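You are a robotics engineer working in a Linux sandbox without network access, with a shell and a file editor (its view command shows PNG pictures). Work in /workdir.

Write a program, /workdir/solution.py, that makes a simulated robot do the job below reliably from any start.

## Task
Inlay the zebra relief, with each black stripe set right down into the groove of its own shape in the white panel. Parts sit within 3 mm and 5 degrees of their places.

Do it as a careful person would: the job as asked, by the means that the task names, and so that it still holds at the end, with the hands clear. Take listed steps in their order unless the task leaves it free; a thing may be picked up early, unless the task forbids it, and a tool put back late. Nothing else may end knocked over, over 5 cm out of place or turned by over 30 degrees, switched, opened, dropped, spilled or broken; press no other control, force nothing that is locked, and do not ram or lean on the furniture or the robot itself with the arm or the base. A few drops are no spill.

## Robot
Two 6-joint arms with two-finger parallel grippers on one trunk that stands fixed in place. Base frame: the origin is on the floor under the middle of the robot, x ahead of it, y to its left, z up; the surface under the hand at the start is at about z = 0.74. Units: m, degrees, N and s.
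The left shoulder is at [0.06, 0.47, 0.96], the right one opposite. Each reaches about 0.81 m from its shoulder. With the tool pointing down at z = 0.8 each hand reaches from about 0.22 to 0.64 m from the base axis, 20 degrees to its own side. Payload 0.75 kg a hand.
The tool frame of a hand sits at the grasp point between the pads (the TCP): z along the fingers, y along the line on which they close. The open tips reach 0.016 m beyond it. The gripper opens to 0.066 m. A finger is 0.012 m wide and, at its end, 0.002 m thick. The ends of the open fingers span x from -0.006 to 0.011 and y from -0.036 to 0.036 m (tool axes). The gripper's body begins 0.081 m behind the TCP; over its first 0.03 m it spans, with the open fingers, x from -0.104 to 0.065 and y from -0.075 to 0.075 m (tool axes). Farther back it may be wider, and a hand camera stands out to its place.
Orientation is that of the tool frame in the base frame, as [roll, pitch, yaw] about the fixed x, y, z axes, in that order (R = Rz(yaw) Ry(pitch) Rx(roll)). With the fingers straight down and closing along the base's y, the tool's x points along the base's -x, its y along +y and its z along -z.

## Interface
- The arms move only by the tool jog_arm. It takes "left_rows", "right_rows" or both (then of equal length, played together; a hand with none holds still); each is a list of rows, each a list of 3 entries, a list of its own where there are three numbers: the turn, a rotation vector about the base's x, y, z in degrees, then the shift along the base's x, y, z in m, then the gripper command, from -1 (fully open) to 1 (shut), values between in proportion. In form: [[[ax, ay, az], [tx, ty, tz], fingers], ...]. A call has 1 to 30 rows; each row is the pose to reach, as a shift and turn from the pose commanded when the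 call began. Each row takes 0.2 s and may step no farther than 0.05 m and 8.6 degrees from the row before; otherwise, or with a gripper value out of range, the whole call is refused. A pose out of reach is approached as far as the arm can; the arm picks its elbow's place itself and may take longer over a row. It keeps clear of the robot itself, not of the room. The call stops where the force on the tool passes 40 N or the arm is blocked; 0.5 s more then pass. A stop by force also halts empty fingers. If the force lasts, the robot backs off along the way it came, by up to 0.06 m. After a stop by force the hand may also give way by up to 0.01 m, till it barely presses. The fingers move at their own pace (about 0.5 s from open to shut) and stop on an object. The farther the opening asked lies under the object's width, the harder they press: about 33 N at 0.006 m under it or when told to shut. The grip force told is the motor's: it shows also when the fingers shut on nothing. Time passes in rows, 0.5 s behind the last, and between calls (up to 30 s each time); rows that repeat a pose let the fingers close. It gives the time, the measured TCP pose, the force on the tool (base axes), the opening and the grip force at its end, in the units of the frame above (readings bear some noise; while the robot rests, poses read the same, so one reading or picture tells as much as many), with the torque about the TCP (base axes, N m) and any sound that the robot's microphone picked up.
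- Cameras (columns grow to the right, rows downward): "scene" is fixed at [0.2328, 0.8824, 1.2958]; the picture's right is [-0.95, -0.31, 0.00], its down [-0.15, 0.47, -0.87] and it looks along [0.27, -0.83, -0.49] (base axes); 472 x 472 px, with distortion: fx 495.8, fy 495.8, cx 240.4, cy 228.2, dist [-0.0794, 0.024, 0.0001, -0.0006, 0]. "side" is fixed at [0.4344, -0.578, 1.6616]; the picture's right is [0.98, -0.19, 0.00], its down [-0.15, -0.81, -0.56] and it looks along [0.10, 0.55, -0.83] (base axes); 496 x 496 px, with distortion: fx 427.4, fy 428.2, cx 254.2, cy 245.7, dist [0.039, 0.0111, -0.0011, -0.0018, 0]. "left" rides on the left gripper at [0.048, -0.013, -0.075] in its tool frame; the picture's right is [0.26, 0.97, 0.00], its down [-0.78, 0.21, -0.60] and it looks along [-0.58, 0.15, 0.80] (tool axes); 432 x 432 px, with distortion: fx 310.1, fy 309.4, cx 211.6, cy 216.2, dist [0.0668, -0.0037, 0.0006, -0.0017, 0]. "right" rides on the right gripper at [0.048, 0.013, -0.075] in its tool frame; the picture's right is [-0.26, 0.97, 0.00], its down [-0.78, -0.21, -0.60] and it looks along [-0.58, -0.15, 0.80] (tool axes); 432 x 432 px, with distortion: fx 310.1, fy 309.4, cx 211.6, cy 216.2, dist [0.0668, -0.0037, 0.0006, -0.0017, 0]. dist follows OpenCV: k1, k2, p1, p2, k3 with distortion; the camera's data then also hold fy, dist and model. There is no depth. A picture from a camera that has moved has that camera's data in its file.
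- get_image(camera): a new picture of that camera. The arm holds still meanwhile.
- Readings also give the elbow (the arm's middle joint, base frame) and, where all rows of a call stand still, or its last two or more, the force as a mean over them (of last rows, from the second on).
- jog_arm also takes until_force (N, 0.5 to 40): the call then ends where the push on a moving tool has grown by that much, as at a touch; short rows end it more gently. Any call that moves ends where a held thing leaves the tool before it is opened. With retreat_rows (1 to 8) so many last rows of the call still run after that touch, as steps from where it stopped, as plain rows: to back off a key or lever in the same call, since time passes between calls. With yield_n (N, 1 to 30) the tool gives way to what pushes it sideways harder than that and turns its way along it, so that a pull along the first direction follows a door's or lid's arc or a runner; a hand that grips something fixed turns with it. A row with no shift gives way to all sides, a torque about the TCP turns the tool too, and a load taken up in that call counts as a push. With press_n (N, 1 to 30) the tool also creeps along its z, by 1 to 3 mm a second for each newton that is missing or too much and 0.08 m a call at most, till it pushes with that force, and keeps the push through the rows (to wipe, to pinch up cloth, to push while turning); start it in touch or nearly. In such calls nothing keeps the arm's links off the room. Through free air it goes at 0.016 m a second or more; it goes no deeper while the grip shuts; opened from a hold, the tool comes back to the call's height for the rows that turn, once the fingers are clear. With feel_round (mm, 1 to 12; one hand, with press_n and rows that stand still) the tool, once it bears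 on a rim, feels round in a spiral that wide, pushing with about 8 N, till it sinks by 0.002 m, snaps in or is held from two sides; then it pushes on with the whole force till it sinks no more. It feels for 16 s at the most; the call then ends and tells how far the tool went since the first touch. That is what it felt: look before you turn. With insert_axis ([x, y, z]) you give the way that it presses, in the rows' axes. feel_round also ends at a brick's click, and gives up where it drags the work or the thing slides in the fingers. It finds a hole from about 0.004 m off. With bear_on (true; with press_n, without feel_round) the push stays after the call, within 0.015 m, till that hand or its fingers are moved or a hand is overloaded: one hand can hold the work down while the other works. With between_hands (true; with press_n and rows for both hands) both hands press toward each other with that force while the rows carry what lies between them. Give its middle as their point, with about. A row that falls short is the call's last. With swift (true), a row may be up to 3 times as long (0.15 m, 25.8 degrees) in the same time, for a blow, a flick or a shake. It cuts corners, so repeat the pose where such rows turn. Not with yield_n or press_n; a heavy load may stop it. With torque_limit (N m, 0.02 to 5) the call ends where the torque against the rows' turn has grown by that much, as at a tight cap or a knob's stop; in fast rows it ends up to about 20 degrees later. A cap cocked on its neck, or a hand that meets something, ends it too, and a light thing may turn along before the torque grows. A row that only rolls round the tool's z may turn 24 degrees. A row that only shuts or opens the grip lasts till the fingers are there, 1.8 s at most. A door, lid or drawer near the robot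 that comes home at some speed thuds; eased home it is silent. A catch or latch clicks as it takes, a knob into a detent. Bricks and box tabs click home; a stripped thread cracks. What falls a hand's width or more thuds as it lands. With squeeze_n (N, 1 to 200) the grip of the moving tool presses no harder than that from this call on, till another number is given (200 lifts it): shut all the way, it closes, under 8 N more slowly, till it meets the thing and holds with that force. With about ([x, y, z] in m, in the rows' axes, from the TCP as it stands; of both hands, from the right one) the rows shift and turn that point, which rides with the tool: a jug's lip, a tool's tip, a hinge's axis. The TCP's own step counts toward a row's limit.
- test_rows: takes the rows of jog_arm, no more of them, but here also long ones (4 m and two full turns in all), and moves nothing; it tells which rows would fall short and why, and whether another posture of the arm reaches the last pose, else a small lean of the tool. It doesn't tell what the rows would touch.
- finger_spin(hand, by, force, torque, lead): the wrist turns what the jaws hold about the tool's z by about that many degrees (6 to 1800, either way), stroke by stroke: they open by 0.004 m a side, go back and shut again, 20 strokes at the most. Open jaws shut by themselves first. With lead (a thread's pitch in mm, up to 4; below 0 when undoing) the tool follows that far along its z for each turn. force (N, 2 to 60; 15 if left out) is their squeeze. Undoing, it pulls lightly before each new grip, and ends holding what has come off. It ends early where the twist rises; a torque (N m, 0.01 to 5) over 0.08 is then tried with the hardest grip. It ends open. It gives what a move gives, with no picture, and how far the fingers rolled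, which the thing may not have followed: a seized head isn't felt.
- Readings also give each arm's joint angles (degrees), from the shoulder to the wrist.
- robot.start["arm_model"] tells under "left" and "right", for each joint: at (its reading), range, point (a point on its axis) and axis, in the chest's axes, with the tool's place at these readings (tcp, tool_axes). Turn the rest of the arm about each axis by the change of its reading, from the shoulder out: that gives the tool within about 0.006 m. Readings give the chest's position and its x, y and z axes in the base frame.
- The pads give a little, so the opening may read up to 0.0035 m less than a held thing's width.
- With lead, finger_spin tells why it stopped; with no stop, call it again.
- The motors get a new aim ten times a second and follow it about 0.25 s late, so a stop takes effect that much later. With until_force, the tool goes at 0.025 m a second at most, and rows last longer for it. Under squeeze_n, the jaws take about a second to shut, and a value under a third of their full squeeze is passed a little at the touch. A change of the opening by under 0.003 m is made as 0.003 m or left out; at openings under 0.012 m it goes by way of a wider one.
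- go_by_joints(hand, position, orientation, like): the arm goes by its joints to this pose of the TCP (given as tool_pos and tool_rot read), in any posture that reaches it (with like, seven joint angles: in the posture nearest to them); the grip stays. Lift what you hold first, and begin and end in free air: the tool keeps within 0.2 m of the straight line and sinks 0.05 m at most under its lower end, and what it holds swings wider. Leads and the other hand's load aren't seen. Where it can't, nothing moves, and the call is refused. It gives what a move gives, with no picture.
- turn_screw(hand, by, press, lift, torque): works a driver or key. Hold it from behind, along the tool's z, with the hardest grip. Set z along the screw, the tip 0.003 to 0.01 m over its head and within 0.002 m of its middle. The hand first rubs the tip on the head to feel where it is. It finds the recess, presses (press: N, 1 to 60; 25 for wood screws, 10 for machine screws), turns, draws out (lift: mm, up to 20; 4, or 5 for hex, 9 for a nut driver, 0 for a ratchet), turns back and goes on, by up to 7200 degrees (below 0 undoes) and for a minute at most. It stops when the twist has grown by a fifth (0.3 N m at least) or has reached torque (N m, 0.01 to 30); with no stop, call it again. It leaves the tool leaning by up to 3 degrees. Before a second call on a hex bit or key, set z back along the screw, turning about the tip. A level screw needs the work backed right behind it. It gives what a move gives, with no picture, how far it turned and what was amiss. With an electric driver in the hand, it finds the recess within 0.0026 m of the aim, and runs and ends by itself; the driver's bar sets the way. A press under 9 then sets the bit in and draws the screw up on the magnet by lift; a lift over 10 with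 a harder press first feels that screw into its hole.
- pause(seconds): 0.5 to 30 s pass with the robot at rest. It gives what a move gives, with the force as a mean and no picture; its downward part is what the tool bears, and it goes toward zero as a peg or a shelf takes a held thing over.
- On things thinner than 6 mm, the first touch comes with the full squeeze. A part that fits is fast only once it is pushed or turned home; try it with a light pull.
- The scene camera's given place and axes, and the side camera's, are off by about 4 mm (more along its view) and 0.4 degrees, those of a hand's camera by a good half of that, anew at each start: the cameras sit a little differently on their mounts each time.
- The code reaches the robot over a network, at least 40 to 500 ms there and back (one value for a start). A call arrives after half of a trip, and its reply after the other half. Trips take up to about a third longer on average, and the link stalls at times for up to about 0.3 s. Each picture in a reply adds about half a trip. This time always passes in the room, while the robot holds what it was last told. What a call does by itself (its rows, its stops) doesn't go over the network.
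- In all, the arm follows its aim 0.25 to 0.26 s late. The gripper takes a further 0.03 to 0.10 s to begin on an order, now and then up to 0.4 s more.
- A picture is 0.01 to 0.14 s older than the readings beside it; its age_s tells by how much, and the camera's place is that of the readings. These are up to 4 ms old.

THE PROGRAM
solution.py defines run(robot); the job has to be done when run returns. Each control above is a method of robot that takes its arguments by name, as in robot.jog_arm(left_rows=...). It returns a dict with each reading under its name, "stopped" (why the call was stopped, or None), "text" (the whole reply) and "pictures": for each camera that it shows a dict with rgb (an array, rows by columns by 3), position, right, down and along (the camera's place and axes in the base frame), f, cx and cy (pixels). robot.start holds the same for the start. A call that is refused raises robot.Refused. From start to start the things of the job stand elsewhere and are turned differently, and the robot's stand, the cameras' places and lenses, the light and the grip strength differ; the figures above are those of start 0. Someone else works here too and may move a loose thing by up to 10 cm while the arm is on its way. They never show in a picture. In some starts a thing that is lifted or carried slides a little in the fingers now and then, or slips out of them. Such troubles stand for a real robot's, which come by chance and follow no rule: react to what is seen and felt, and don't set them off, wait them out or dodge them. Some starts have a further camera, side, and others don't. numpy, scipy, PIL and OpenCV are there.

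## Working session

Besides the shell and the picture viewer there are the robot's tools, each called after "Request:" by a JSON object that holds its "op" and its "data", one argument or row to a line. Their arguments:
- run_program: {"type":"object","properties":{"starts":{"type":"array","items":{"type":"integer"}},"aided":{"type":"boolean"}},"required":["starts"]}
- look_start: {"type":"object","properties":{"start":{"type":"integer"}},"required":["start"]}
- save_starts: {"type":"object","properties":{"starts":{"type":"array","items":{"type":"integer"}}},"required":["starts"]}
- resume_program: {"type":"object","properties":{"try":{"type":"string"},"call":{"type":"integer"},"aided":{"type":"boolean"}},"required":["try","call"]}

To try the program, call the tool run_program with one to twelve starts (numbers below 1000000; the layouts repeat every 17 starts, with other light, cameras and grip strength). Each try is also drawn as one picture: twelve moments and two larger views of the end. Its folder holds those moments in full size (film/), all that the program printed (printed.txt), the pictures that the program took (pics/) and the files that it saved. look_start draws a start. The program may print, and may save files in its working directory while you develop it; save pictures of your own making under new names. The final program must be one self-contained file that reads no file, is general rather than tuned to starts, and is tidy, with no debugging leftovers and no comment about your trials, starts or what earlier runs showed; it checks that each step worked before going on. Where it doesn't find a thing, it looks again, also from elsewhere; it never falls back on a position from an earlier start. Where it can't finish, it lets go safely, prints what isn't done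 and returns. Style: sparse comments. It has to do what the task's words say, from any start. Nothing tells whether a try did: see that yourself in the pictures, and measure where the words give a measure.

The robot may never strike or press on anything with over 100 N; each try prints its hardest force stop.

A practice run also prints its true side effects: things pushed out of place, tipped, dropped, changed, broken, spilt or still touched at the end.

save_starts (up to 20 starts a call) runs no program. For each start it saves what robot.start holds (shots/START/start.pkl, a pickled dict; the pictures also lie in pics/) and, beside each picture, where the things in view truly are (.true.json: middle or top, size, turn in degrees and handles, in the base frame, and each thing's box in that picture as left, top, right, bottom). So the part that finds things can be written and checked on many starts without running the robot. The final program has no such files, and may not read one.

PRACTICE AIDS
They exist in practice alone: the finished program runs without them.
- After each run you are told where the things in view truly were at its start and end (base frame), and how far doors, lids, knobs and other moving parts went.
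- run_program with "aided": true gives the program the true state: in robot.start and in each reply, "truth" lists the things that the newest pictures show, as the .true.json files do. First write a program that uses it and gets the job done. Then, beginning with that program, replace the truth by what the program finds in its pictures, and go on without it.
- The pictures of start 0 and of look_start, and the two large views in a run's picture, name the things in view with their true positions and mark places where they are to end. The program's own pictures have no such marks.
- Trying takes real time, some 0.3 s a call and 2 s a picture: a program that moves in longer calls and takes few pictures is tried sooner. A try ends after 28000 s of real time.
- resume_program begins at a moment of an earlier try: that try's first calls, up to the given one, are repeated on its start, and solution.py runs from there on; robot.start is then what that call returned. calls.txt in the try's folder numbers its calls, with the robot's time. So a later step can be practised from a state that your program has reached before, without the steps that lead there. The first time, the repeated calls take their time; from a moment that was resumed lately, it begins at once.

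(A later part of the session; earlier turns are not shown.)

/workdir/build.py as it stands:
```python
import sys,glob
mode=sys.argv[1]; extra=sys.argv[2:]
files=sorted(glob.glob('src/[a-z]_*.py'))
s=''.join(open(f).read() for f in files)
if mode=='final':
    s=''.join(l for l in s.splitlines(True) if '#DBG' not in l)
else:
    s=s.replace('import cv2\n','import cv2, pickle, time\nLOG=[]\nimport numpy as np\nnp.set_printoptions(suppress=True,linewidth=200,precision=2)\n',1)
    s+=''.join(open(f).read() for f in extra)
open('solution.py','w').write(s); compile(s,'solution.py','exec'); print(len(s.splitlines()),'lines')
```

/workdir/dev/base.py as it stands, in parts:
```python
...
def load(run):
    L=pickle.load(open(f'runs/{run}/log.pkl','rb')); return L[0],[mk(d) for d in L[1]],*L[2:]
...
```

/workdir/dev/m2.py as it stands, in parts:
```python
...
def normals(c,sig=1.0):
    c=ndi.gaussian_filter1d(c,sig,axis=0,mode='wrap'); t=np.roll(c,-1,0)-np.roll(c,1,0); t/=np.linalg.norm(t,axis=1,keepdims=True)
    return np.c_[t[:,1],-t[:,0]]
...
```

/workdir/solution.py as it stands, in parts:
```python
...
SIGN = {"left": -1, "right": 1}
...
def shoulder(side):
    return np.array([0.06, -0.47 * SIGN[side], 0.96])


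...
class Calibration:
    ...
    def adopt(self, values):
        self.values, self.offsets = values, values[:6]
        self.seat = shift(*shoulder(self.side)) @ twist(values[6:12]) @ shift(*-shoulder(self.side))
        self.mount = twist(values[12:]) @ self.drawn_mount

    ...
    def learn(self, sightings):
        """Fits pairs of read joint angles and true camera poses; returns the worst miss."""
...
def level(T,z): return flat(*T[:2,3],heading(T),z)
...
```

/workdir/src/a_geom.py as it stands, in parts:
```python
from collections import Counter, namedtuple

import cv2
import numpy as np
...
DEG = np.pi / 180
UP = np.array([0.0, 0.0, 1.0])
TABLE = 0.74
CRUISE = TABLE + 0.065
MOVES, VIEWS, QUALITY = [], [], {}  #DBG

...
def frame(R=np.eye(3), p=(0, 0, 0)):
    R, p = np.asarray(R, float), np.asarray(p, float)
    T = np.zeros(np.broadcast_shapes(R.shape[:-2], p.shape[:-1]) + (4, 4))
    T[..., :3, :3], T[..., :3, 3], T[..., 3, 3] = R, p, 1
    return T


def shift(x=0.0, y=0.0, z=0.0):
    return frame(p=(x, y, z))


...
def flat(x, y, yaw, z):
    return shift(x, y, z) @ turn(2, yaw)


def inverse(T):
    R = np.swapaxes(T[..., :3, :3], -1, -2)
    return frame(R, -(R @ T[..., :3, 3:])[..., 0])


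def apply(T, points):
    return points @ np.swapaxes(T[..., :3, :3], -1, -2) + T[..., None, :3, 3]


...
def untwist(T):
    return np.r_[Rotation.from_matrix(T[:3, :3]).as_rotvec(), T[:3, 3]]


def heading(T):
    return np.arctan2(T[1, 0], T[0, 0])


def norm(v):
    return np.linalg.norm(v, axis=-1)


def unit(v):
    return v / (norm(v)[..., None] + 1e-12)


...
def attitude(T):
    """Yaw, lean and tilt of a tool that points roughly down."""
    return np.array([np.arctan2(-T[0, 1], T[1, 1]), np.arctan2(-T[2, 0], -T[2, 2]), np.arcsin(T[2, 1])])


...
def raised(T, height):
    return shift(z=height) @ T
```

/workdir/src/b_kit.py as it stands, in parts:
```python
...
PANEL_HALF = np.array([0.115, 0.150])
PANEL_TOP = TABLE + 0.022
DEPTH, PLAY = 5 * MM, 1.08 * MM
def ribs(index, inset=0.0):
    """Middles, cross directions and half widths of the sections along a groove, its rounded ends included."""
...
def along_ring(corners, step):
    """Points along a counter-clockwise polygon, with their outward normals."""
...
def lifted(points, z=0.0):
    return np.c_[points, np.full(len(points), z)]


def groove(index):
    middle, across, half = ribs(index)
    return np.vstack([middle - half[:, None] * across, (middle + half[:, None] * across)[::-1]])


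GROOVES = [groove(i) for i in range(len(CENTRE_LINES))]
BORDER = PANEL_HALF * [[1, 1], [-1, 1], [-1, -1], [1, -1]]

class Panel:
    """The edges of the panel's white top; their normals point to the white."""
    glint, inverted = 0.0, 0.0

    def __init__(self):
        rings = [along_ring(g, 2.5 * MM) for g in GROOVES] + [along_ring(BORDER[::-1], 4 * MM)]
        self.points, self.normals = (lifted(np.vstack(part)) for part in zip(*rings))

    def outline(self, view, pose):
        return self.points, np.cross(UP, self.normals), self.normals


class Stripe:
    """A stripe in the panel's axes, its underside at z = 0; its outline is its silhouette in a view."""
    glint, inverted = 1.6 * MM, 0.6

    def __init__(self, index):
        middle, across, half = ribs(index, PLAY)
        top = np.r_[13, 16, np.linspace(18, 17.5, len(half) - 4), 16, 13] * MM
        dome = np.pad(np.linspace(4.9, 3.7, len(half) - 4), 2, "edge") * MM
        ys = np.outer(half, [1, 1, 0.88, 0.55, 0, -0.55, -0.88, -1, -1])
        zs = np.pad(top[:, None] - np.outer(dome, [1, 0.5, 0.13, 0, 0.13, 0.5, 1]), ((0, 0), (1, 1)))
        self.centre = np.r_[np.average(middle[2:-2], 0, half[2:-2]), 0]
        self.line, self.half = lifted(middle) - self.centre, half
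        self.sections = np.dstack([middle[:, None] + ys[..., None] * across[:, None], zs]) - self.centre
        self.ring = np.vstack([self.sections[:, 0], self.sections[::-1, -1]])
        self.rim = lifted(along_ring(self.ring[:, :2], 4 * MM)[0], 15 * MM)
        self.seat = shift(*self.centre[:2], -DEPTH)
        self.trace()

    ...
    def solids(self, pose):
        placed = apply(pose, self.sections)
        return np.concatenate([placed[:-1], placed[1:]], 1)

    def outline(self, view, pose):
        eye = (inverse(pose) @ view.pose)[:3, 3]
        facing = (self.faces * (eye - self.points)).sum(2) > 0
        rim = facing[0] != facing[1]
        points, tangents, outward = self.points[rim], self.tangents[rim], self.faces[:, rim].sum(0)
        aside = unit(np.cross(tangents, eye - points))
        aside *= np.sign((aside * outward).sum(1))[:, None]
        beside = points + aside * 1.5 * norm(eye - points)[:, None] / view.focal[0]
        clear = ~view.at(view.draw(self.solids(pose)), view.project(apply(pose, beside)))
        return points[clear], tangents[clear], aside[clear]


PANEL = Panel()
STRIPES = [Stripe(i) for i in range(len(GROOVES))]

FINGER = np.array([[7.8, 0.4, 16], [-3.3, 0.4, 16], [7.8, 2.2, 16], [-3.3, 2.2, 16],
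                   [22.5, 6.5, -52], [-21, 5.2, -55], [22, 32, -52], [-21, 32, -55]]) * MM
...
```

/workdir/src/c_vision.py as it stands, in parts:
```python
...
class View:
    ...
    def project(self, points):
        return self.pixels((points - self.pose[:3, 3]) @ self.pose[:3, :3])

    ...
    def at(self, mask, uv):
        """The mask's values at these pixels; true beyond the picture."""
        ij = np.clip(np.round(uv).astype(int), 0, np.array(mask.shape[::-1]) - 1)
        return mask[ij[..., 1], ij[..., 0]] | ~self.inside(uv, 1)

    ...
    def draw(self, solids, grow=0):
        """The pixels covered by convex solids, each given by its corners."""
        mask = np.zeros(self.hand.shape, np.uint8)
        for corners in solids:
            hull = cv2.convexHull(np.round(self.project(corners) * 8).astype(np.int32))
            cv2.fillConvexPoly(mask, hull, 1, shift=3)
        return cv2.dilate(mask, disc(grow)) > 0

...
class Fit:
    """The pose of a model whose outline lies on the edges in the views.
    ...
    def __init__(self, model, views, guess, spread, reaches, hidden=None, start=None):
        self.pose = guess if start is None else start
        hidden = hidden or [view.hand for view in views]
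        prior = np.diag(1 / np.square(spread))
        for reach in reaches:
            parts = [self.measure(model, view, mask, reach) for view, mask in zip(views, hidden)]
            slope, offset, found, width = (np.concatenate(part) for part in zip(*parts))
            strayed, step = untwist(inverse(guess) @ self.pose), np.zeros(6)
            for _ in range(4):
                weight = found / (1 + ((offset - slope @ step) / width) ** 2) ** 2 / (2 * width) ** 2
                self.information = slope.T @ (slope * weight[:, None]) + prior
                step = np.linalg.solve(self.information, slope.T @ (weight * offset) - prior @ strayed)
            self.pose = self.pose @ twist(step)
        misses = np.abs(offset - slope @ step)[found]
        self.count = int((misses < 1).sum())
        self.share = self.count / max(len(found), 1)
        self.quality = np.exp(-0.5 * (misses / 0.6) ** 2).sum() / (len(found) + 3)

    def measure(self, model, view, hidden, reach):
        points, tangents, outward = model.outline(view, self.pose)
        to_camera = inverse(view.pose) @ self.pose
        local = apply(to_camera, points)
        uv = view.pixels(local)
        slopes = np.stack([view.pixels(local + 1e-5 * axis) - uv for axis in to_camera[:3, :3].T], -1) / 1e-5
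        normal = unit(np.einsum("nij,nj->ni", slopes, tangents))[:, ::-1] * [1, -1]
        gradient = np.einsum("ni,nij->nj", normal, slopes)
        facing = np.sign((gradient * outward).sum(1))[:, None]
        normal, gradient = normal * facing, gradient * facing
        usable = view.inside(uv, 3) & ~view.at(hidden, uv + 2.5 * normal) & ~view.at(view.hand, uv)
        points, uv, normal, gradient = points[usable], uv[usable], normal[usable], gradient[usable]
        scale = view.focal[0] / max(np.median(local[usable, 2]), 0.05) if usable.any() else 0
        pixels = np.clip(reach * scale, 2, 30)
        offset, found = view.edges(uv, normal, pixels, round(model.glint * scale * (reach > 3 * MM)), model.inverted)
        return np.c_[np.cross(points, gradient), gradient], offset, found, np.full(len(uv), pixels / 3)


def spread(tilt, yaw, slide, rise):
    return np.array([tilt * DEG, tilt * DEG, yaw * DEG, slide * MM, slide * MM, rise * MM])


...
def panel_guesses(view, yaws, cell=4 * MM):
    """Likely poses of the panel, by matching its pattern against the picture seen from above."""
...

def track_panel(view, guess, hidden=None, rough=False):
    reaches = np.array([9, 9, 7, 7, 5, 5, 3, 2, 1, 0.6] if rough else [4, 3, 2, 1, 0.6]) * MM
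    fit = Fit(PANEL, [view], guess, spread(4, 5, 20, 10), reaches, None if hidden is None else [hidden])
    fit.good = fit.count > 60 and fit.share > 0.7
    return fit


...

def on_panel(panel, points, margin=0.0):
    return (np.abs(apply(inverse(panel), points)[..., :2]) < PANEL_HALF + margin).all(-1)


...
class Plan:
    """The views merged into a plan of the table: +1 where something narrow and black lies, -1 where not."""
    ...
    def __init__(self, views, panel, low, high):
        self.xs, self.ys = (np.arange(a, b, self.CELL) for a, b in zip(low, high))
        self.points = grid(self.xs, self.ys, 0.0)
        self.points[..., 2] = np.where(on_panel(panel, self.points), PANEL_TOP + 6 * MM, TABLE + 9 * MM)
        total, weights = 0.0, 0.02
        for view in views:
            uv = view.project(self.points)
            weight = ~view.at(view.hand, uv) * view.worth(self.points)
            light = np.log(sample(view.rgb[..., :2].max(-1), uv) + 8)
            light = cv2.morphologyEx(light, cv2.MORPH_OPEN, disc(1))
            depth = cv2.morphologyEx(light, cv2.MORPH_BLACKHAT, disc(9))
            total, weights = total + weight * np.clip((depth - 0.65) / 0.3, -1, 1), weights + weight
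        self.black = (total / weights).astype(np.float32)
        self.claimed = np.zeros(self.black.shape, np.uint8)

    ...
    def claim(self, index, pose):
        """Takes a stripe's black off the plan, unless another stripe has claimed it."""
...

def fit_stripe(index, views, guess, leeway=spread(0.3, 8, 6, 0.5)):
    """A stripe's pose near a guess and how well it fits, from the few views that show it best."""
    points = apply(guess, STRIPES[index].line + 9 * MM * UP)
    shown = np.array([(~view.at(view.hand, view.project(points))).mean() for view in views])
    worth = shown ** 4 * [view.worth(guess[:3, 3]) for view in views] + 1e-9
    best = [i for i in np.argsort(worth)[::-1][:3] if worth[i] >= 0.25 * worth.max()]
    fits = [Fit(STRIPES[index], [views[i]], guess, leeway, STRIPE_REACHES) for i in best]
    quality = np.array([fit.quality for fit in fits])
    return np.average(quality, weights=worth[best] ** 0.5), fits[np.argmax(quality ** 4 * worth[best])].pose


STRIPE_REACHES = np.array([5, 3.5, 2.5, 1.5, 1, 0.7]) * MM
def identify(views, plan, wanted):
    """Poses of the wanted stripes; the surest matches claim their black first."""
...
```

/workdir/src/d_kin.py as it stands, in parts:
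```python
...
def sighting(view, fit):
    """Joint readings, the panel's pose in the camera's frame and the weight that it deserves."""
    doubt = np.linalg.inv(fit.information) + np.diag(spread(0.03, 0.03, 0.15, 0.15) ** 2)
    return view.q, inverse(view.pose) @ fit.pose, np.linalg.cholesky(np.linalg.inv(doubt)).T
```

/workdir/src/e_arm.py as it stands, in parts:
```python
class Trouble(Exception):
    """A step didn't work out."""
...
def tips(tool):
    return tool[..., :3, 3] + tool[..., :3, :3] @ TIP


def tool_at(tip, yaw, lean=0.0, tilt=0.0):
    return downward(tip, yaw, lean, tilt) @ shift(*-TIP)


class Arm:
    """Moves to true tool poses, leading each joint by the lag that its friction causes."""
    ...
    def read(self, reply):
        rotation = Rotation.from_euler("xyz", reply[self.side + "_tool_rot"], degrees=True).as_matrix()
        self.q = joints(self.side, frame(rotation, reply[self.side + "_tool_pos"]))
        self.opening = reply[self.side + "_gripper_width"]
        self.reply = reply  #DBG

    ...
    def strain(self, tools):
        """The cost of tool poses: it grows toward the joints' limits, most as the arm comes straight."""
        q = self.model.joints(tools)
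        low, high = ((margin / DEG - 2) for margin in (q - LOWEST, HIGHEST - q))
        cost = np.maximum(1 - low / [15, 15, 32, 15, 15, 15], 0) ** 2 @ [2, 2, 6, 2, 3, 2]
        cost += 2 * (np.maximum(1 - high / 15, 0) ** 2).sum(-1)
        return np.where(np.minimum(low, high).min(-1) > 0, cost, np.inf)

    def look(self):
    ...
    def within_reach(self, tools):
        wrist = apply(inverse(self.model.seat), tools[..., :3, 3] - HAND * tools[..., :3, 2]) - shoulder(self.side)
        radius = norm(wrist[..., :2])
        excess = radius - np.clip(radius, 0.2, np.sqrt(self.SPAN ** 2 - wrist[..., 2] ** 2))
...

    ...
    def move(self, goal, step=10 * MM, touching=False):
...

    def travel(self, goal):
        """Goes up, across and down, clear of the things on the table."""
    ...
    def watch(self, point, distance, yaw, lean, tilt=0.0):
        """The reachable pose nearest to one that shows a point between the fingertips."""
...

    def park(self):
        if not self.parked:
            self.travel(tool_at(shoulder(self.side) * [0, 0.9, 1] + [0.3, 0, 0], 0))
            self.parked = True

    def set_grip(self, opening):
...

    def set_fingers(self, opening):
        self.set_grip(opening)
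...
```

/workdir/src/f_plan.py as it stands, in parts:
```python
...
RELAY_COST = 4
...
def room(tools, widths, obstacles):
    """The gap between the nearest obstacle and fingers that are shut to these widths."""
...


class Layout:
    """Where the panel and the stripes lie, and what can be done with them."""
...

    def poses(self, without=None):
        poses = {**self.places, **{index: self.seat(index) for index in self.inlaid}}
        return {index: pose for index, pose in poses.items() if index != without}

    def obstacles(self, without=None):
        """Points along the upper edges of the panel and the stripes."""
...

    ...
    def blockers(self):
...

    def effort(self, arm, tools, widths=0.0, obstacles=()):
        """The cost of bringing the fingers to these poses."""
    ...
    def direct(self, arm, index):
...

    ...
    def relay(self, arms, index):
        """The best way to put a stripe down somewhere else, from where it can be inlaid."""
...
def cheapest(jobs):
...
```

```bash
cd /workdir && python - <<'E'
s=open('src/b_kit.py').read()
old=s[s.index("class Panel:"):s.index("class Stripe:")]
new='''class Panel:
    """The edges of the panel's white top that the inlaid stripes leave in view; their normals point to the white."""
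    glint, inverted = 0.0, 0.0

    def __init__(self, inlaid=()):
        rings = [along_ring(ring, 2.5 * MM) for index, ring in enumerate(GROOVES) if index not in inlaid]
        self.points, self.normals = (lifted(np.vstack(part)) for part in zip(*rings, along_ring(BORDER[::-1], 4 * MM)))
        self.solids = [solid for index in inlaid for solid in STRIPES[index].solids(STRIPES[index].seat)]

    def outline(self, view, pose):
        grow = min(round(2 * MM * view.focal[0] / norm((view.pose - pose)[:3, 3])) + 1, 6)
        covered = view.draw([apply(pose, solid) for solid in self.solids], grow)
        clear = ~view.at(covered, view.project(apply(pose, self.points)))
        return self.points[clear], np.cross(UP, self.normals[clear]), self.normals[clear]


'''
s=s.replace(old,new)
s=s.replace('''    """A stripe in the panel's axes, its underside at z = 0; its outline is its silhouette in a view."""''','''    """A stripe in the panel's axes, its underside at z = 0; its outline is its silhouette above `floor`."""''')
s=s.replace("    def __init__(self, index):\n        middle, across, half = ribs(index, PLAY)","    def __init__(self, index, floor=-1.0):\n        self.floor = floor\n        middle, across, half = ribs(index, PLAY)")
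s=s.replace("rim = facing[0] != facing[1]","rim = (facing[0] != facing[1]) & (self.points[:, 2] > self.floor)")
s=s.replace("PANEL = Panel()\n","")
s=s.replace("STRIPES = [Stripe(i) for i in range(len(GROOVES))]\n","STRIPES = [Stripe(i) for i in range(len(GROOVES))]\nSUNKEN = [Stripe(i, DEPTH + 2 * MM) for i in range(len(GROOVES))]\n")
open('src/b_kit.py','w').write(s)

s=open('src/c_vision.py').read()
s=s.replace("slope, offset, found, width = (np.concatenate","slope, offset, found, width, blur = (np.concatenate")
s=s.replace("""        misses = np.abs(offset - slope @ step)[found]
        self.count = int((misses < 1).sum())""","""        misses = (np.abs(offset - slope @ step) / blur)[found]
        self.count = int((misses < 1.7).sum())""")
s=s.replace("np.exp(-0.5 * (misses / 0.6) ** 2)","np.exp(-0.5 * misses ** 2)")
s=s.replace("""        return np.c_[np.cross(points, gradient), gradient], offset, found, np.full(len(uv), pixels / 3)
""","""        width, blur = np.outer([pixels / 3, np.hypot(0.55, 0.2 * MM * scale)], np.ones(len(uv)))
        return np.c_[np.cross(points, gradient), gradient], offset, found, width, blur
""")
old=s[s.index("def track_panel("):s.index("def on_panel(")]
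new='''def track_panel(view, guess, model=Panel()):
    fit = Fit(model, [view], guess, spread(4, 5, 20, 10), np.array([9, 9, 7, 7, 5, 5, 3, 2, 1, 0.6]) * MM)
    fit.good = fit.count > 60 and fit.share > 0.7
    return fit


def find_panel(view, yaws, model=Panel()):
    return max((track_panel(view, guess, model) for guess in panel_guesses(view, yaws)), key=lambda f: f.count)


'''
s=s.replace(old,new)
s=s.replace("""        total, weights = 0.0, 0.02
""","""        total, weights, bar = 0.0, 0.02, np.where(on_panel(panel, self.points, -3 * MM), 1.3, 0.65)
""").replace("np.clip((depth - 0.65) / 0.3, -1, 1)","np.clip((depth - bar) / 0.3, -1, 1)")
s=s.replace('''def fit_stripe(index, views, guess, leeway=spread(0.3, 8, 6, 0.5)):
    """A stripe's pose near a guess and how well it fits, from the few views that show it best."""
''','''def fit_stripe(index, views, guess):
    """How well a stripe fits near a guess and its pose there, from the few views that show it best."""
    leeway = spread(0.3, 8, 6, 0.5) if guess[2, 3] < TABLE + 8 * MM else spread(3, 8, 6, 2)
''')
open('src/c_vision.py','w').write(s)

s=open('src/a_geom.py').read()
s=s.replace('''def inverse(T):''','''def level(T, z):
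    return flat(*T[:2, 3], heading(T), z)


def inverse(T):''')
s=s.replace("MOVES, VIEWS, QUALITY = [], [], {}  #DBG","MOVES, VIEWS, QUALITY, NOTES = [], [], {}, []  #DBG\ndef note(*a): NOTES.append((MOVES[-1][-1] if MOVES else 0, len(VIEWS), *a))  #DBG")
s=s.replace("from collections import Counter, namedtuple\n","from collections import Counter, namedtuple\nfrom copy import copy\n")
open('src/a_geom.py','w').write(s)

s=open('src/e_arm.py').read()
s=s.replace('''    def park(self):''','''    def vantage(self, point, distance, yaws):
        """The easiest pose that shows a point along one of these yaws."""
        tools = np.array([self.watch(point, distance, yaw, lean * DEG) for yaw in yaws for lean in (-20, 0, 15, 30)])
        aside = apply(inverse(tools @ self.model.mount), point[None])[:, 0]
        return tools[np.argmin(self.strain(tools) + (norm(aside[:, :2]) / aside[:, 2] / 0.3) ** 2)]

    def park(self):''')
open('src/e_arm.py','w').write(s)
E
cat > src/g_eyes.py <<'E'


# ---------------------------------------------------------------- looking

# Ways for the left arm to look, mirrored for the right one: distance, yaw, lean and tilt; x, y, distance, yaw, lean.
PANEL_LOOKS = [(0.33, -50, -15, 0), (0.22, 70, -15, 12), (0.22, -10, -10, -12), (0.20, -45, 25, 0),
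               (0.25, -100, -20, 10), (0.25, -140, -5, 0)]
TABLE_LOOKS = [(0.25, 0.20, 0.33, -75, -30), (0.20, 0.36, 0.36, -75, -20), (0.34, 0.47, 0.33, -105, -20),
               (0.75, 0.46, 0.36, -90, -25), (0.62, 0.37, 0.36, -90, -20), (0.56, 0.30, 0.36, -90, -30)]
ALL_ROUND = np.arange(-180, 180, 4) * DEG
EVERY_STRIPE = frozenset(range(len(STRIPES)))


class Lookout:
    """Keeps the layout up to date from the cameras."""

    def __init__(self, robot):
        self.robot, self.arms = robot, [Arm(robot, side) for side in SIGN]
        self.layout = None

    def use(self, arm):
        for other in self.arms:
            if other is not arm:
                other.park()

    def look_from(self, arm, tool):
        self.use(arm)
        arm.travel(tool)
        return arm.look()

    def panel_views(self, arm, panel):
        s = -SIGN[arm.side]
        for distance, yaw, lean, tilt in PANEL_LOOKS:
            point = panel[:3, 3] + [-0.03, 0.04 * s, 0]
            yield self.look_from(arm, arm.watch(point, distance, s * yaw * DEG, lean * DEG, s * tilt * DEG))

    def table_views(self, arm):
        s = -SIGN[arm.side]
        for x, y, distance, yaw, lean in TABLE_LOOKS:
            yield self.look_from(arm, arm.watch(np.array([x, s * y, TABLE]), distance, s * yaw * DEG, lean * DEG))

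    def first_sight(self, fresh):
        """The panel's pose from a fixed camera or, failing that, from a hand's."""
        def views():
            for camera in ("scene", "side"):
                if camera in self.robot.start["pictures"]:
                    yield View((self.robot.get_image(camera=camera) if fresh else self.robot.start)["pictures"][camera])
            for arm in self.arms:
                yield from self.table_views(arm)

        for view in views():
            fit = find_panel(view, ALL_ROUND)
            if fit.good:
                return level(fit.pose, PANEL_TOP)
        raise Trouble("the panel isn't to be seen")

    def calibrate(self, arm, panel):
        """Learns an arm's errors from views of the panel and the table around it; returns these views."""
        views, sightings = [], []
        arm.model.adopt(np.zeros(18))
        for view in self.panel_views(arm, panel):
            views.append(view)
            fit = track_panel(view, panel)
            if not fit.good:
                fit = find_panel(view, heading(panel) + np.arange(-9, 10, 3) * DEG)
            if fit.good:
                sightings.append(sighting(view, fit))
                arm.model.learn(sightings, panel)
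        if len(sightings) < 4:
            raise Trouble(f"the {arm.side} hand's camera doesn't find the panel")
        for view in self.table_views(arm):
            views.append(view)
            fit = track_panel(view, panel)
            if fit.good:
                sightings.append(sighting(view, fit))
        misses = arm.model.learn(sightings, panel)
        note('cal', arm.side, len(sightings), misses, arm.model.values)  #DBG
        if misses > 20 or norm(arm.model.values[9:12]) > 45 * MM:
            raise Trouble("the panel didn't stay in its place")
        return [arm.place(view) for view in views]

    def begin(self, fresh):
        panel = self.first_sight(fresh)
        for arm in self.arms:
            arm.fence = np.array([panel[0, 3] + PANEL_HALF[0] + 0.01, panel[1, 3], TABLE])
        views = [view for arm in self.arms for view in self.calibrate(arm, panel)]
        self.layout = Layout(panel)
        self.recognise(views, EVERY_STRIPE)
        outlines = self.layout.obstacles()[:, :2]
        self.layout.bounds = outlines.min(0), outlines.max(0)

    def recognise(self, views, wanted, low=(0.1, -0.6), high=(0.85, 0.65)):
        layout = self.layout
        for index in wanted:
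            layout.places.pop(index, None)
        plan = Plan(views, layout.panel, low, high)
        for index, pose in layout.poses().items():
            plan.claim(index, pose)
        found = identify(views, plan, wanted)
        note('found', {k: (round(QUALITY[k][0], 2), found[k]) for k in found})  #DBG
        layout.places.update(found)

    def survey(self):
        """Looks over the whole table for all the stripes that aren't inlaid."""
        views = []
        for arm in self.arms:
            views += [self.find_panel(arm), *self.table_views(arm)]
        self.recognise(views, EVERY_STRIPE - self.layout.inlaid)

    def search(self, arm, index, point):
        """Looks for a stripe around a point, from three sides."""
        point, ahead = point * [1, 1, 0] + TABLE * UP, self.bearing(arm, point)
        views = [self.look_from(arm, arm.vantage(point, 0.3, ahead + np.array(yaws) * DEG))
                 for yaws in ((-90, -60), (-15, 15), (60, 90))]
        self.recognise(views, {index}, point[:2] - 0.2, point[:2] + 0.2)

    def bearing(self, arm, point):
        return np.arctan2(*(point - shoulder(arm.side))[1::-1])

    def find_panel(self, arm):
        """Finds the panel anew; returns the view that shows it."""
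        layout = self.layout
        for view in self.panel_views(arm, layout.panel):
            fit = track_panel(view, layout.panel, Panel(layout.inlaid))
            if not fit.good:
                fit = find_panel(view, heading(layout.panel) + np.arange(-60, 61, 4) * DEG, Panel(layout.inlaid))
            note('find_panel', fit.count, fit.share, fit.pose)  #DBG
            if fit.good:
                layout.move_panel(fit.pose)
                return view
        raise Trouble("the panel isn't to be seen")

    def track(self, views, index, held=None):
        """The panel's pose as near views show it, with one stripe held or about its groove; None if it has moved."""
        layout, hidden = self.layout, []
        for view in views:
            poses = {**layout.places, index: view.tool @ held} if held is not None else layout.places
            hidden.append(view.hand | view.draw([s for i, T in poses.items() for s in STRIPES[i].solids(T)], 3))
        model = Panel(layout.inlaid if held is not None else layout.inlaid | {index})
        seat = shift(*STRIPES[index].centre)
        for reaches in ([4, 3, 2, 1, 0.6], [9, 9, 7, 5, 3, 2, 1, 0.6]):
            fit = Fit(model, views, layout.panel, spread(0.4, 2, 4, 1.5), np.array(reaches) * MM, hidden)
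            note('track', index, fit.count, fit.share, untwist(inverse(layout.panel @ seat) @ fit.pose @ seat))  #DBG
            if fit.count > 40 and fit.share > 0.7:
                layout.move_panel(fit.pose)
                return fit.pose
        return None

    def in_hand(self, view, index, held):
        """The pose of the held stripe in the tool's frame."""
        guess, reaches, fits = view.tool @ held, np.array([3, 2, 1.5, 1, 0.7, 0.5]) * MM, []
        along = guess[:3, :3].T @ np.cross(UP, view.tool[:3, 1])
        for slide in np.array([0, -4, 4, -8, 8]) * MM:
            fits.append(Fit(STRIPES[index], [view], guess @ shift(*slide * along), spread(1.5, 2, 1.5, 1), reaches))
            if fits[0].share > 0.85:
                break
        fit = max(fits, key=lambda f: f.quality + 0.05 * (f is fits[0]))
        note('in_hand', index, fit.count, fit.share, fit.quality, len(fits), untwist(inverse(guess) @ fit.pose))  #DBG
        return inverse(view.tool) @ fit.pose if fit.share > 0.5 else held

    def check_seat(self, arm, index):
        """Looks at a stripe from two sides; it counts as inlaid only if it sits right down in its groove."""
        layout, stripe = self.layout, SUNKEN[index]
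        point, yaw = layout.seat(index)[:3, 3], attitude(arm.tool)[0]
        views = [self.look_from(arm, arm.vantage(point, 0.17, yaw + np.array([-15, 15]) * DEG))]
        views.append(self.look_from(arm, arm.vantage(point, 0.17, yaw + np.array([-105, -75, 75, 105]) * DEG)))
        panel = self.track(views, index)
        if panel is None:
            self.find_panel(arm)
            raise Trouble("the panel has moved")
        seat = panel @ stripe.seat
        fit = Fit(stripe, views, seat, spread(3, 3, 2, 3), STRIPE_REACHES)
        off = apply(inverse(seat) @ fit.pose, stripe.line) - stripe.line
        note('seat', index, fit.count, fit.share, fit.quality, off[:, 2].max(), off[:, 2].min(), norm(off[:, :2]).max())  #DBG
        if fit.share > 0.55 and off[:, 2].max() < 2.5 * MM and norm(off[:, :2]).max() < 3 * MM:
            layout.inlaid.add(index)
        else:
            layout.inlaid.discard(index)
            if fit.share > 0.55:
                layout.places[index] = fit.pose
            raise Trouble(f"stripe {index} doesn't sit in its groove")
E
cat > src/h_work.py <<'E'


# ---------------------------------------------------------------- working

GROUPS = ({0, 1, 2, 3, 4}, {5, 6, 7, 8}, {9, 10, 11, 12})  # as the leaflet shows them
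HOOK_GROOVE, WORK_X, LONGEST_PULL = 12, 0.41, 0.135
OPEN = 66 * MM


class Bench(Lookout):
    def __init__(self, robot):
        super().__init__(robot)
        self.pulled = 0.0

    def sight(self, job):
        """Takes a close look at the stripe; returns the job as it now stands."""
        arm, index, layout = job.arm, job.index, self.layout
        guess = layout.places[index]
        tool = guess @ job.hold
        yaw, lean, _ = attitude(tool)
        back = -(30 * MM + 0.07 * lean) * np.array([np.cos(yaw), np.sin(yaw)])
        arm.set_grip(OPEN)
        view = self.look_from(arm, arm.within_reach(shift(*back, 58 * MM) @ tool))
        quality, pose = fit_stripe(index, [view], guess)
        note('sight', index, quality, untwist(inverse(guess) @ pose))  #DBG
        if quality < 0.55:
            self.search(arm, index, guess[:3, 3])
            raise Trouble(f"stripe {index} isn't where it was")
        layout.places[index] = pose

    def pick(self, job):
        """Grasps the stripe and lifts it; returns its pose in the tool's frame."""
        arm, index, layout = job.arm, job.index, self.layout
        self.sight(job)
        place = layout.places[index]
        tool = level(place, max(place[2, 3], TABLE)) @ job.hold
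        gap = room(tool, job.width, layout.obstacles(index))
        arm.set_grip(job.width + 2 * np.clip(gap - 3 * MM, 3.5 * MM, 10 * MM))
        arm.move(raised(tool, 28 * MM), 15 * MM)
        arm.move(raised(tool, 16 * MM), 6 * MM)
        for _ in range(3):
            arm.move(tool, 6 * MM)
            miss = tips(arm.tool) - tips(tool)
            note('grasp', index, miss, gap)  #DBG
            if norm(miss[:2]) < 3 * MM and abs(miss[2]) < 1.5 * MM:
                break
        arm.set_fingers(0)
        held = inverse(job.hold)
        held[[0, 2], 3] += (inverse(arm.tool) @ tool)[[0, 2], 3]
        note('shut', index, arm.opening, job.width, tips(arm.tool) - tips(tool))  #DBG
        if not -3.5 * MM < arm.opening - job.width < 3.5 * MM:
            raise Trouble(f"the fingers didn't get hold of stripe {index}")
        del layout.places[index]
        arm.move(raised(arm.tool, 30 * MM), 8 * MM)
        return held

    def release(self, arm):
        arm.set_fingers(arm.opening + 9 * MM)
        arm.move(raised(arm.tool, 35 * MM), 7 * MM)
        arm.set_grip(OPEN)

    def set_down(self, arm, index, held, rest):
        tool = rest @ inverse(held)
        arm.travel(raised(tool, 15 * MM))
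        for depth in (1 * MM, 3 * MM, 5 * MM):
            arm.move(raised(tool, -depth), 4 * MM, touching=True)
            note('set_down', index, tips(arm.tool) - tips(tool))  #DBG
            if (tips(arm.tool) - tips(tool))[2] < 1.5 * MM:
                break
        self.layout.places[index] = level(arm.tool @ held, TABLE)
        self.release(arm)

    def tap(self, arm, tool):
        """Lowers the held stripe lightly; returns whether it went down into the groove."""
        arm.move(raised(tool, 14 * MM), 5 * MM)
        for height in (10 * MM, 8.5 * MM, 8 * MM):
            arm.move(raised(tool, height), 4 * MM)
            miss = tips(arm.tool) - tips(tool)
            note('hover', miss, untwist(inverse(tool) @ arm.tool)[:3])  #DBG
            if norm(miss[:2]) < 0.7 * MM:
                break
        for depth in (1 * MM, 3 * MM):
            arm.move(raised(tool, -depth), 3 * MM, touching=True)
            miss = tips(arm.tool) - tips(tool)
            note('tap', miss, untwist(inverse(tool) @ arm.tool)[:3], arm.reply[arm.side + '_wrist_force'])  #DBG
            if miss[2] < 2 * MM:
                return True
        return False

    def inlay(self, arm, index, held):
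        layout = self.layout
        for scatter in (0, 0.5, 0.9, 1.2):
            tool = layout.seat(index) @ inverse(held)
            views = [self.look_from(arm, raised(tool, 42 * MM) @ shift(y=-18 * MM * SIGN[arm.side]))]
            arm.move(raised(tool, 25 * MM))
            views.append(arm.look())
            held = self.in_hand(views[-1], index, held)
            panel = self.track(views, index, held)
            if panel is None:
                self.find_panel(arm)
                continue
            for _ in range(3):
                x, y = layout.chance.normal(0, scatter * MM, 2) * 0.7
                if self.tap(arm, shift(x, y) @ panel @ STRIPES[index].seat @ inverse(held)):
                    self.release(arm)
                    return self.check_seat(arm, index)
        raise Trouble(f"stripe {index} doesn't go into its groove")

    def attempt(self, job):
        arm, index, layout, held = job.arm, job.index, self.layout, None
        note('job', index, arm.side, job.cost, attitude(job.hold), job.rest)  #DBG
        try:
            held = self.pick(job)
            if job.rest is None:
                self.inlay(arm, index, held)
            else:
                self.set_down(arm, index, held, job.rest)
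        except Trouble as trouble:
            print(f"Trying again: {trouble}.")
            note('trouble', index, str(trouble))  #DBG
            layout.failures[index] += 1
            self.recover(arm, index, held)

    def recover(self, arm, index, held):
        """Frees the hand, putting down what it still holds, and finds the stripe again."""
        layout, point = self.layout, tips(arm.tool)
        if held is not None and arm.grip > 0.9:
            arm.set_fingers(0)
            if arm.opening > 6 * MM:
                rests, costs = layout.rests(index)
                costs += layout.effort(arm, rests @ inverse(held)) + 5 * norm(rests[:, :3, 3] - point)
                return self.set_down(arm, index, held, rests[costs.argmin()])
        if point[2] < CRUISE - 15 * MM:
            self.release(arm)
        arm.set_grip(OPEN)
        if index not in layout.poses():
            self.search(arm, index, point)

    def easiest(self, paths):
        """The arm and the path, of those given, that cost least."""
        costs = np.array([self.layout.effort(arm, paths).sum(1) for arm in self.arms])
        costs += [(attitude(path[0])[1] / (20 * DEG)) ** 2 for path in paths]
        arm, path = np.unravel_index(costs.argmin(), costs.shape)
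        return self.arms[arm], paths[path]

    def shove(self, tip, way, yaws, opening):
        """Lowers the fingertips to a point given in the panel's frame and moves them along a way."""
        layout = self.layout
        start = apply(layout.panel, tip[None])[0]
        arm, path = self.easiest(np.array([[tool_at(start + share * way, heading(layout.panel) + yaw, lean * DEG)
                                            for share in (0, 1)] for yaw in yaws for lean in range(-18, 19, 6)]))
        self.use(arm)
        before = layout.panel
        self.find_panel(arm)
        first, last = layout.panel @ inverse(before) @ path
        arm.set_grip(opening)
        arm.travel(raised(first, 30 * MM))
        arm.move(raised(first, 14 * MM), 6 * MM)
        arm.move(raised(first, 10 * MM), 6 * MM)
        arm.move(first, 4 * MM, touching=True)
        note('shove0', tips(arm.tool) - tips(first), arm.reply[arm.side + '_wrist_force'])  #DBG
        before = layout.panel
        arm.move(last, 6 * MM, touching=True)
        note('shove1', tips(arm.tool) - tips(last), arm.reply[arm.side + '_wrist_force'])  #DBG
        arm.move(shift(*-unit(way) * 3 * MM) @ raised(arm.tool, 10 * MM), 5 * MM)
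        layout.move_panel(shift(*way) @ before)
        arm.travel(raised(arm.tool, 50 * MM))
        arm.set_grip(OPEN)
        self.find_panel(arm)
        self.pulled += (before - layout.panel)[0, 3]

    def draw_near(self):
        """Pulls the panel toward the robot, fingertips in its nearest groove, until all grooves are within reach."""
        layout = self.layout
        for _ in range(3):
            layout.pull = min(layout.panel[0, 3] - WORK_X, LONGEST_PULL - self.pulled)
            if layout.pull < 35 * MM or HOOK_GROOVE in layout.inlaid:
                break
            for _ in range(8):
                if layout.blockers():
                    self.attempt(layout.relay(self.arms, layout.blockers()[0]))
            line = STRIPES[HOOK_GROOVE].line + STRIPES[HOOK_GROOVE].centre
            hook = line[np.abs(line[:, 1]).argmin()] - (DEPTH + 1 * MM) * UP
            self.shove(hook, np.array([-layout.pull - 2 * MM, 0, 0]), (-np.pi / 2, np.pi / 2), 0)
        layout.pull = 0.0

    def push_back(self):
        for _ in range(3):
            if self.pulled > 15 * MM:
                edge = np.array([-PANEL_HALF[0] - 16 * MM, 0, TABLE + 11 * MM - PANEL_TOP])
                self.shove(edge, np.array([self.pulled + 4 * MM, 0, 0]), (0, np.pi), OPEN)

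    def next_job(self, todo):
        layout = self.layout
        jobs = [layout.direct(arm, index) for index in todo for arm in self.arms]
        job = min(jobs, key=lambda job: job.cost + job.arm.parked)
        return job if job.cost < 1.5 * RELAY_COST else cheapest([layout.job(self.arms, index) for index in todo])

    def work(self):
        self.begin(False)
        layout = self.layout
        self.draw_near()
        for group in GROUPS:
            for _ in range(25):
                todo = [index for index in group - layout.inlaid if layout.failures[index] < 6]
                if not todo:
                    break
                if set(todo) - set(layout.places):
                    self.survey()
                    for index in set(todo) - set(layout.places):
                        layout.failures[index] += 3
                    continue
                self.attempt(self.next_job(todo))
        self.push_back()


def run(robot):
    bench = Bench(robot)
    try:
        bench.work()
    except Trouble as trouble:
        print(f"Stopped: {trouble}.")
    except Exception: import traceback; traceback.print_exc(file=__import__('sys').stdout)  #DBG
    bench.use(None)
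    print("Not inlaid:", sorted(EVERY_STRIPE - bench.layout.inlaid))
    for v in VIEWS: v.rgb = v.rgb.astype(np.uint8); v.dulled = {}  #DBG
    pickle.dump((bench.layout and bench.layout.panel, [v.__dict__ for v in VIEWS], NOTES, MOVES), open('log.pkl', 'wb'))  #DBG
E
python - <<'E'
s=open('/workdir/src/f_plan.py').read()
s=s.replace('''    def poses(self, without=None):''','''    def move_panel(self, pose):
        self.panel = level(pose, PANEL_TOP)

    def poses(self, without=None):''')
open('/workdir/src/f_plan.py','w').write(s)
E
cat > dev/notes.py <<'E'
import sys,pickle,numpy as np
np.set_printoptions(suppress=True,linewidth=220,precision=1)
MM=.001; DEG=np.pi/180; U=np.array([DEG]*3+[MM]*3)
def f(v): return ' '.join(f'{x:.1f}' for x in np.ravel(v))
def xy(T): return f"({T[0,3]:.3f},{T[1,3]:.3f},{T[2,3]:.3f},{np.arctan2(T[1,0],T[0,0])/DEG:.0f})"
def fmt(n):
    t,v,k,*a=n
    if k=='cal': s=f'{a[0]} n{a[1]} miss {a[2]:.2f} seat {f(a[3][9:12]/MM)}'
    elif k=='found': s=' '.join(f'{i}:{q}'+(xy(T) if len(a[0])<4 else '') for i,(q,T) in sorted(a[0].items()))
    elif k=='find_panel': s=f'n{a[0]} {a[1]:.2f} {xy(a[2])}'
    elif k=='track': s=f'{a[0]} n{a[1]} {a[2]:.2f} [{f(a[3]/U)}]'
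    elif k=='in_hand': s=f'{a[0]} n{a[1]} {a[2]:.2f} q{a[3]:.2f} x{a[4]} [{f(a[5]/U)}]'
    elif k=='seat': s=f'{a[0]} n{a[1]} {a[2]:.2f} q{a[3]:.2f} z {a[4]/MM:.1f} {a[5]/MM:.1f} xy {a[6]/MM:.1f}'
    elif k=='sight': s=f'{a[0]} q{a[1]:.2f} [{f((a[2]/U)[2:])}]'
    elif k=='grasp': s=f'[{f(a[1]/MM)}] gap {a[2]/MM:.0f}'
    elif k=='shut': s=f'{a[1]/MM:.1f}/{a[2]/MM:.1f} [{f(a[3]/MM)}]'
    elif k=='set_down': s=f'[{f(a[1]/MM)}]'
    elif k=='hover': s=f'[{f(a[0]/MM)}]'
    elif k=='tap': s=f'[{f(a[0]/MM)}] r[{f(a[1]/DEG)}] F{np.linalg.norm(a[2]):.0f}'
    elif k=='job': s=f'{a[0]} {a[1]} cost {a[2]:.1f} lean/tilt {f(a[3][1:]/DEG)} '+('' if a[4] is None else 'rest '+xy(a[4]))
    elif k in('shove0','shove1'): s=f'[{f(a[0]/MM)}] F[{f(a[1])}]'
    else: s=' '.join(f(x) if isinstance(x,np.ndarray) else (f'{x:.3f}' if isinstance(x,float) else str(x)) for x in a)
    return (f'\n{t:.0f}s v{v} ' if k in('job','cal','found','find_panel','trouble') else f' | v{v} ' if k in('track','sight','seat') else ' | ')+k+' '+s
if __name__=='__main__':
    N=pickle.load(open(f'runs/{sys.argv[1]}/log.pkl','rb'))[2]
    t0,t1=(float(sys.argv[2]),float(sys.argv[3])) if len(sys.argv)>3 else (0,1e9)
    skip=set(sys.argv[4].split(',')) if len(sys.argv)>4 else set()
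    print(''.join(fmt(n) for n in N if t0<=n[0]<=t1 and n[2] not in skip))
E
python build.py dbg; python -c "
import ast,sys
exec(open('solution.py').read())"
```

```text
1273 lines
```

Request:
{"op": "run_program", "data": {
  "starts": [0,4]
}}

```text
start 0: the program ran to its end; ended at 854 s after 513 calls; force stops 0; side effects: none; picture: runs/013_start0/film.png
truly, at the start (base frame, m): zebra stripe middle [0.624, 0.298, 0.749], turned -145.0 degrees; zebra stripe middle [0.484, 0.285, 0.749], turned 12.0 degrees; zebra stripe middle [0.569, -0.213, 0.749], turned -11.0 degrees; zebra stripe middle [0.555, 0.407, 0.749], turned -41.0 degrees; zebra stripe middle [0.336, -0.221, 0.749], turned -133.0 degrees; zebra stripe middle [0.494, -0.322, 0.749], turned 113.0 degrees; zebra stripe middle [0.721, -0.372, 0.749], turned -32.0 degrees; zebra stripe middle [0.351, 0.18, 0.749], turned 79.0 degrees; zebra stripe middle [0.354, 0.364, 0.749], turned -129.0 degrees; zebra stripe middle [0.453, 0.421, 0.749], turned 96.0 degrees; zebra stripe middle [0.505, -0.177, 0.749], turned -65.0 degrees; zebra stripe middle [0.673, -0.16, 0.749], turned -84.0 degrees; zebra stripe middle [0.397, -0.375, 0.749], turned -165.0 degrees; grooved panel middle [0.542, 0.055, 0.751], turned -90.0 degrees
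truly, at the end (base frame, m): zebra stripe middle [0.597, 0.176, 0.766], turned -87.0 degrees; zebra stripe middle [0.577, 0.156, 0.766], turned -88.0 degrees; zebra stripe middle [0.577, 0.104, 0.766], turned -89.0 degrees; zebra stripe middle [0.58, 0.042, 0.766], turned -88.0 degrees; zebra stripe middle [0.599, -0.018, 0.766], turned -89.0 degrees; zebra stripe middle [0.619, -0.028, 0.766], turned -89.0 degrees; zebra stripe middle [0.551, -0.054, 0.766], turned -89.0 degrees; zebra stripe middle [0.504, 0.155, 0.766], turned -88.0 degrees; zebra stripe middle [0.513, -0.007, 0.766], turned -89.0 degrees; zebra stripe middle [0.476, 0.137, 0.766], turned -88.0 degrees; zebra stripe middle [0.473, 0.025, 0.766], turned -88.0 degrees; zebra stripe middle [0.459, -0.053, 0.766], turned -90.0 degrees; zebra stripe middle [0.44, 0.089, 0.769], turned -89.0 degrees; flower heart middle [0.362, -0.505, 0.747], turned -90.0 degrees; small petal ring middle [0.432, -0.5, 0.744], turned -90.0 degrees; flower heart middle [0.362, -0.585, 0.747], turned -90.0 degrees
Trying again: stripe 3 doesn't go into its groove.
Not inlaid: []

start 4: the program ran to its end; ended at 320 s after 179 calls; force stops 0; side effects: zb stripe3 is still touched; picture: runs/013_start4/film.png
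truly, at the start (base frame, m): zebra stripe middle [0.478, 0.367, 0.749], turned 19.0 degrees; zebra stripe middle [0.397, 0.339, 0.749], turned 23.0 degrees; zebra stripe middle [0.449, -0.197, 0.749], turned -3.0 degrees; zebra stripe middle [0.578, 0.397, 0.749], turned 7.0 degrees; zebra stripe middle [0.261, -0.052, 0.749], turned -97.0 degrees; zebra stripe middle [0.461, -0.297, 0.749], turned 84.0 degrees; zebra stripe middle [0.532, -0.194, 0.749], turned -108.0 degrees; zebra stripe middle [0.329, 0.371, 0.749], turned 100.0 degrees; zebra stripe middle [0.214, 0.372, 0.749], turned -72.0 degrees; zebra stripe middle [0.296, 0.459, 0.749], turned -87.0 degrees; zebra stripe middle [0.389, -0.148, 0.749], turned -93.0 degrees; zebra stripe middle [0.532, -0.11, 0.749], turned 48.0 degrees; zebra stripe middle [0.326, -0.221, 0.749], turned 109.0 degrees; grooved panel middle [0.442, 0.105, 0.751], turned -90.0 degrees; zebra leaflet middle [0.701, 0.086, 0.873], turned -90.0 degrees
truly, at the end (base frame, m): zebra stripe middle [0.478, 0.231, 0.766], turned -88.0 degrees; zebra stripe middle [0.457, 0.212, 0.766], turned -89.0 degrees; zebra stripe middle [0.291, -0.419, 0.952], turned -79.0 degrees; zebra stripe middle [0.458, 0.097, 0.766], turned -89.0 degrees; zebra stripe middle [0.26, -0.045, 0.749], turned -61.0 degrees; zebra stripe middle [0.461, -0.297, 0.749], turned 84.0 degrees; zebra stripe middle [0.532, -0.194, 0.749], turned -108.0 degrees; zebra stripe middle [0.329, 0.371, 0.749], turned 100.0 degrees; zebra stripe middle [0.214, 0.372, 0.749], turned -72.0 degrees; zebra stripe middle [0.296, 0.459, 0.749], turned -87.0 degrees; zebra stripe middle [0.389, -0.148, 0.749], turned -93.0 degrees; zebra stripe middle [0.532, -0.11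, 0.749], turned 48.0 degrees; zebra stripe middle [0.326, -0.221, 0.749], turned 109.0 degrees; flower heart middle [0.262, -0.455, 0.747], turned -90.0 degrees; small petal ring middle [0.332, -0.45, 0.744], turned -90.0 degrees; flower heart middle [0.262, -0.535, 0.747], turned -90.0 degrees
2]
left_wrist_force: [-4.6, 14.5, 0.9]
left_wrist_torque: [-0.36, 0.0, 0.02]
left_gripper_width: 0.0657
left_gripper_force: 0.1
left_joint angles: [72.8, 33.2, 0.0, 89.0, -5.2, 45.8, 20.2]
left_elbow: [0.1229, 0.
Trying again: the left arm was stopped: out of reach.
STOP None time_s: 285.6
left_tool_pos: [0.223, -0.0138, 0.8239]
left_tool_rot: [179.9, 12.7, 124.2]
left_wrist_force: [-3.8, 15.1, 1.1]
left_wrist_torque: [-0.36, 0.02, -0.02]
left_gripper_width: 0.0657
left_gripper_force: 0.0
left_joint angles: [72.8, 33.3, 0.0, 88.9, -5.2, 45.9, 20.2]
left_elbow: [0.1229, 0
Trying again: the left arm was stopped: out of reach.
STOP None time_s: 286.5
left_tool_pos: [0.2232, -0.014, 0.8239]
left_tool_rot: [179.9, 12.8, 124.2]
left_wrist_force: [-3.3, 13.8, 1.4]
left_wrist_torque: [-0.33, 0.04, 0.02]
left_gripper_width: 0.0657
left_gripper_force: 0.1
left_joint angles: [72.8, 33.3, 0.0, 88.8, -5.2, 45.9, 20.2]
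left_elbow: [0.1229, 0.
Trying again: the left arm was stopped: out of reach.
STOP None time_s: 287.4
left_tool_pos: [0.2232, -0.0142, 0.8239]
left_tool_rot: [179.9, 12.8, 124.2]
left_wrist_force: [-3.2, 12.1, 1.7]
left_wrist_torque: [-0.3, 0.02, 0.02]
left_gripper_width: 0.0657
left_gripper_force: 0.1
left_joint angles: [72.9, 33.3, 0.0, 88.8, -5.2, 45.9, 20.2]
left_elbow: [0.1229, 0.
Trying again: the left arm was stopped: out of reach.
STOP None time_s: 288.4
left_tool_pos: [0.2215, -0.0158, 0.8243]
left_tool_rot: [179.9, 13.1, 124.7]
left_wrist_force: [-0.6, 4.6, 2.4]
left_wrist_torque: [0.3, 0.21, 0.07]
left_gripper_width: 0.0657
left_gripper_force: 0.0
left_joint angles: [73.2, 33.3, 0.0, 88.7, -5.8, 45.7, 21.5]
left_elbow: [0.122, 0.264
Trying again: the left arm was stopped: out of reach.
STOP None time_s: 311.0
left_tool_pos: [0.2954, 0.4289, 0.9738]
left_tool_rot: [179.3, 0.9, 179.2]
left_wrist_force: [4.3, -0.4, -3.2]
left_wrist_torque: [0.0, -0.16, 0.01]
left_gripper_width: 0.0657
left_gripper_force: 0.1
left_joint angles: [10.5, -20.8, 0.0, 127.8, -0.9, 72.2, 10.0]
left_elbow: [0.01, 0.47
Trying again: the right arm was stopped: out of reach.
STOP None time_s: 314.3
left_tool_pos: [0.2955, 0.429, 0.9741]
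left_tool_rot: [179.3, 1.0, 179.2]
left_wrist_force: [3.7, -1.5, -1.9]
left_wrist_torque: [0.05, -0.07, 0.0]
left_gripper_width: 0.0657
left_gripper_force: 0.1
left_joint angles: [10.5, -20.8, 0.0, 127.8, -0.9, 72.2, 10.0]
left_elbow: [0.01, 0.478
Stopped: the right arm was stopped: out of reach.
Not inlaid: [2, 4, 5, 6, 7, 8, 9, 10, 11, 12]
```

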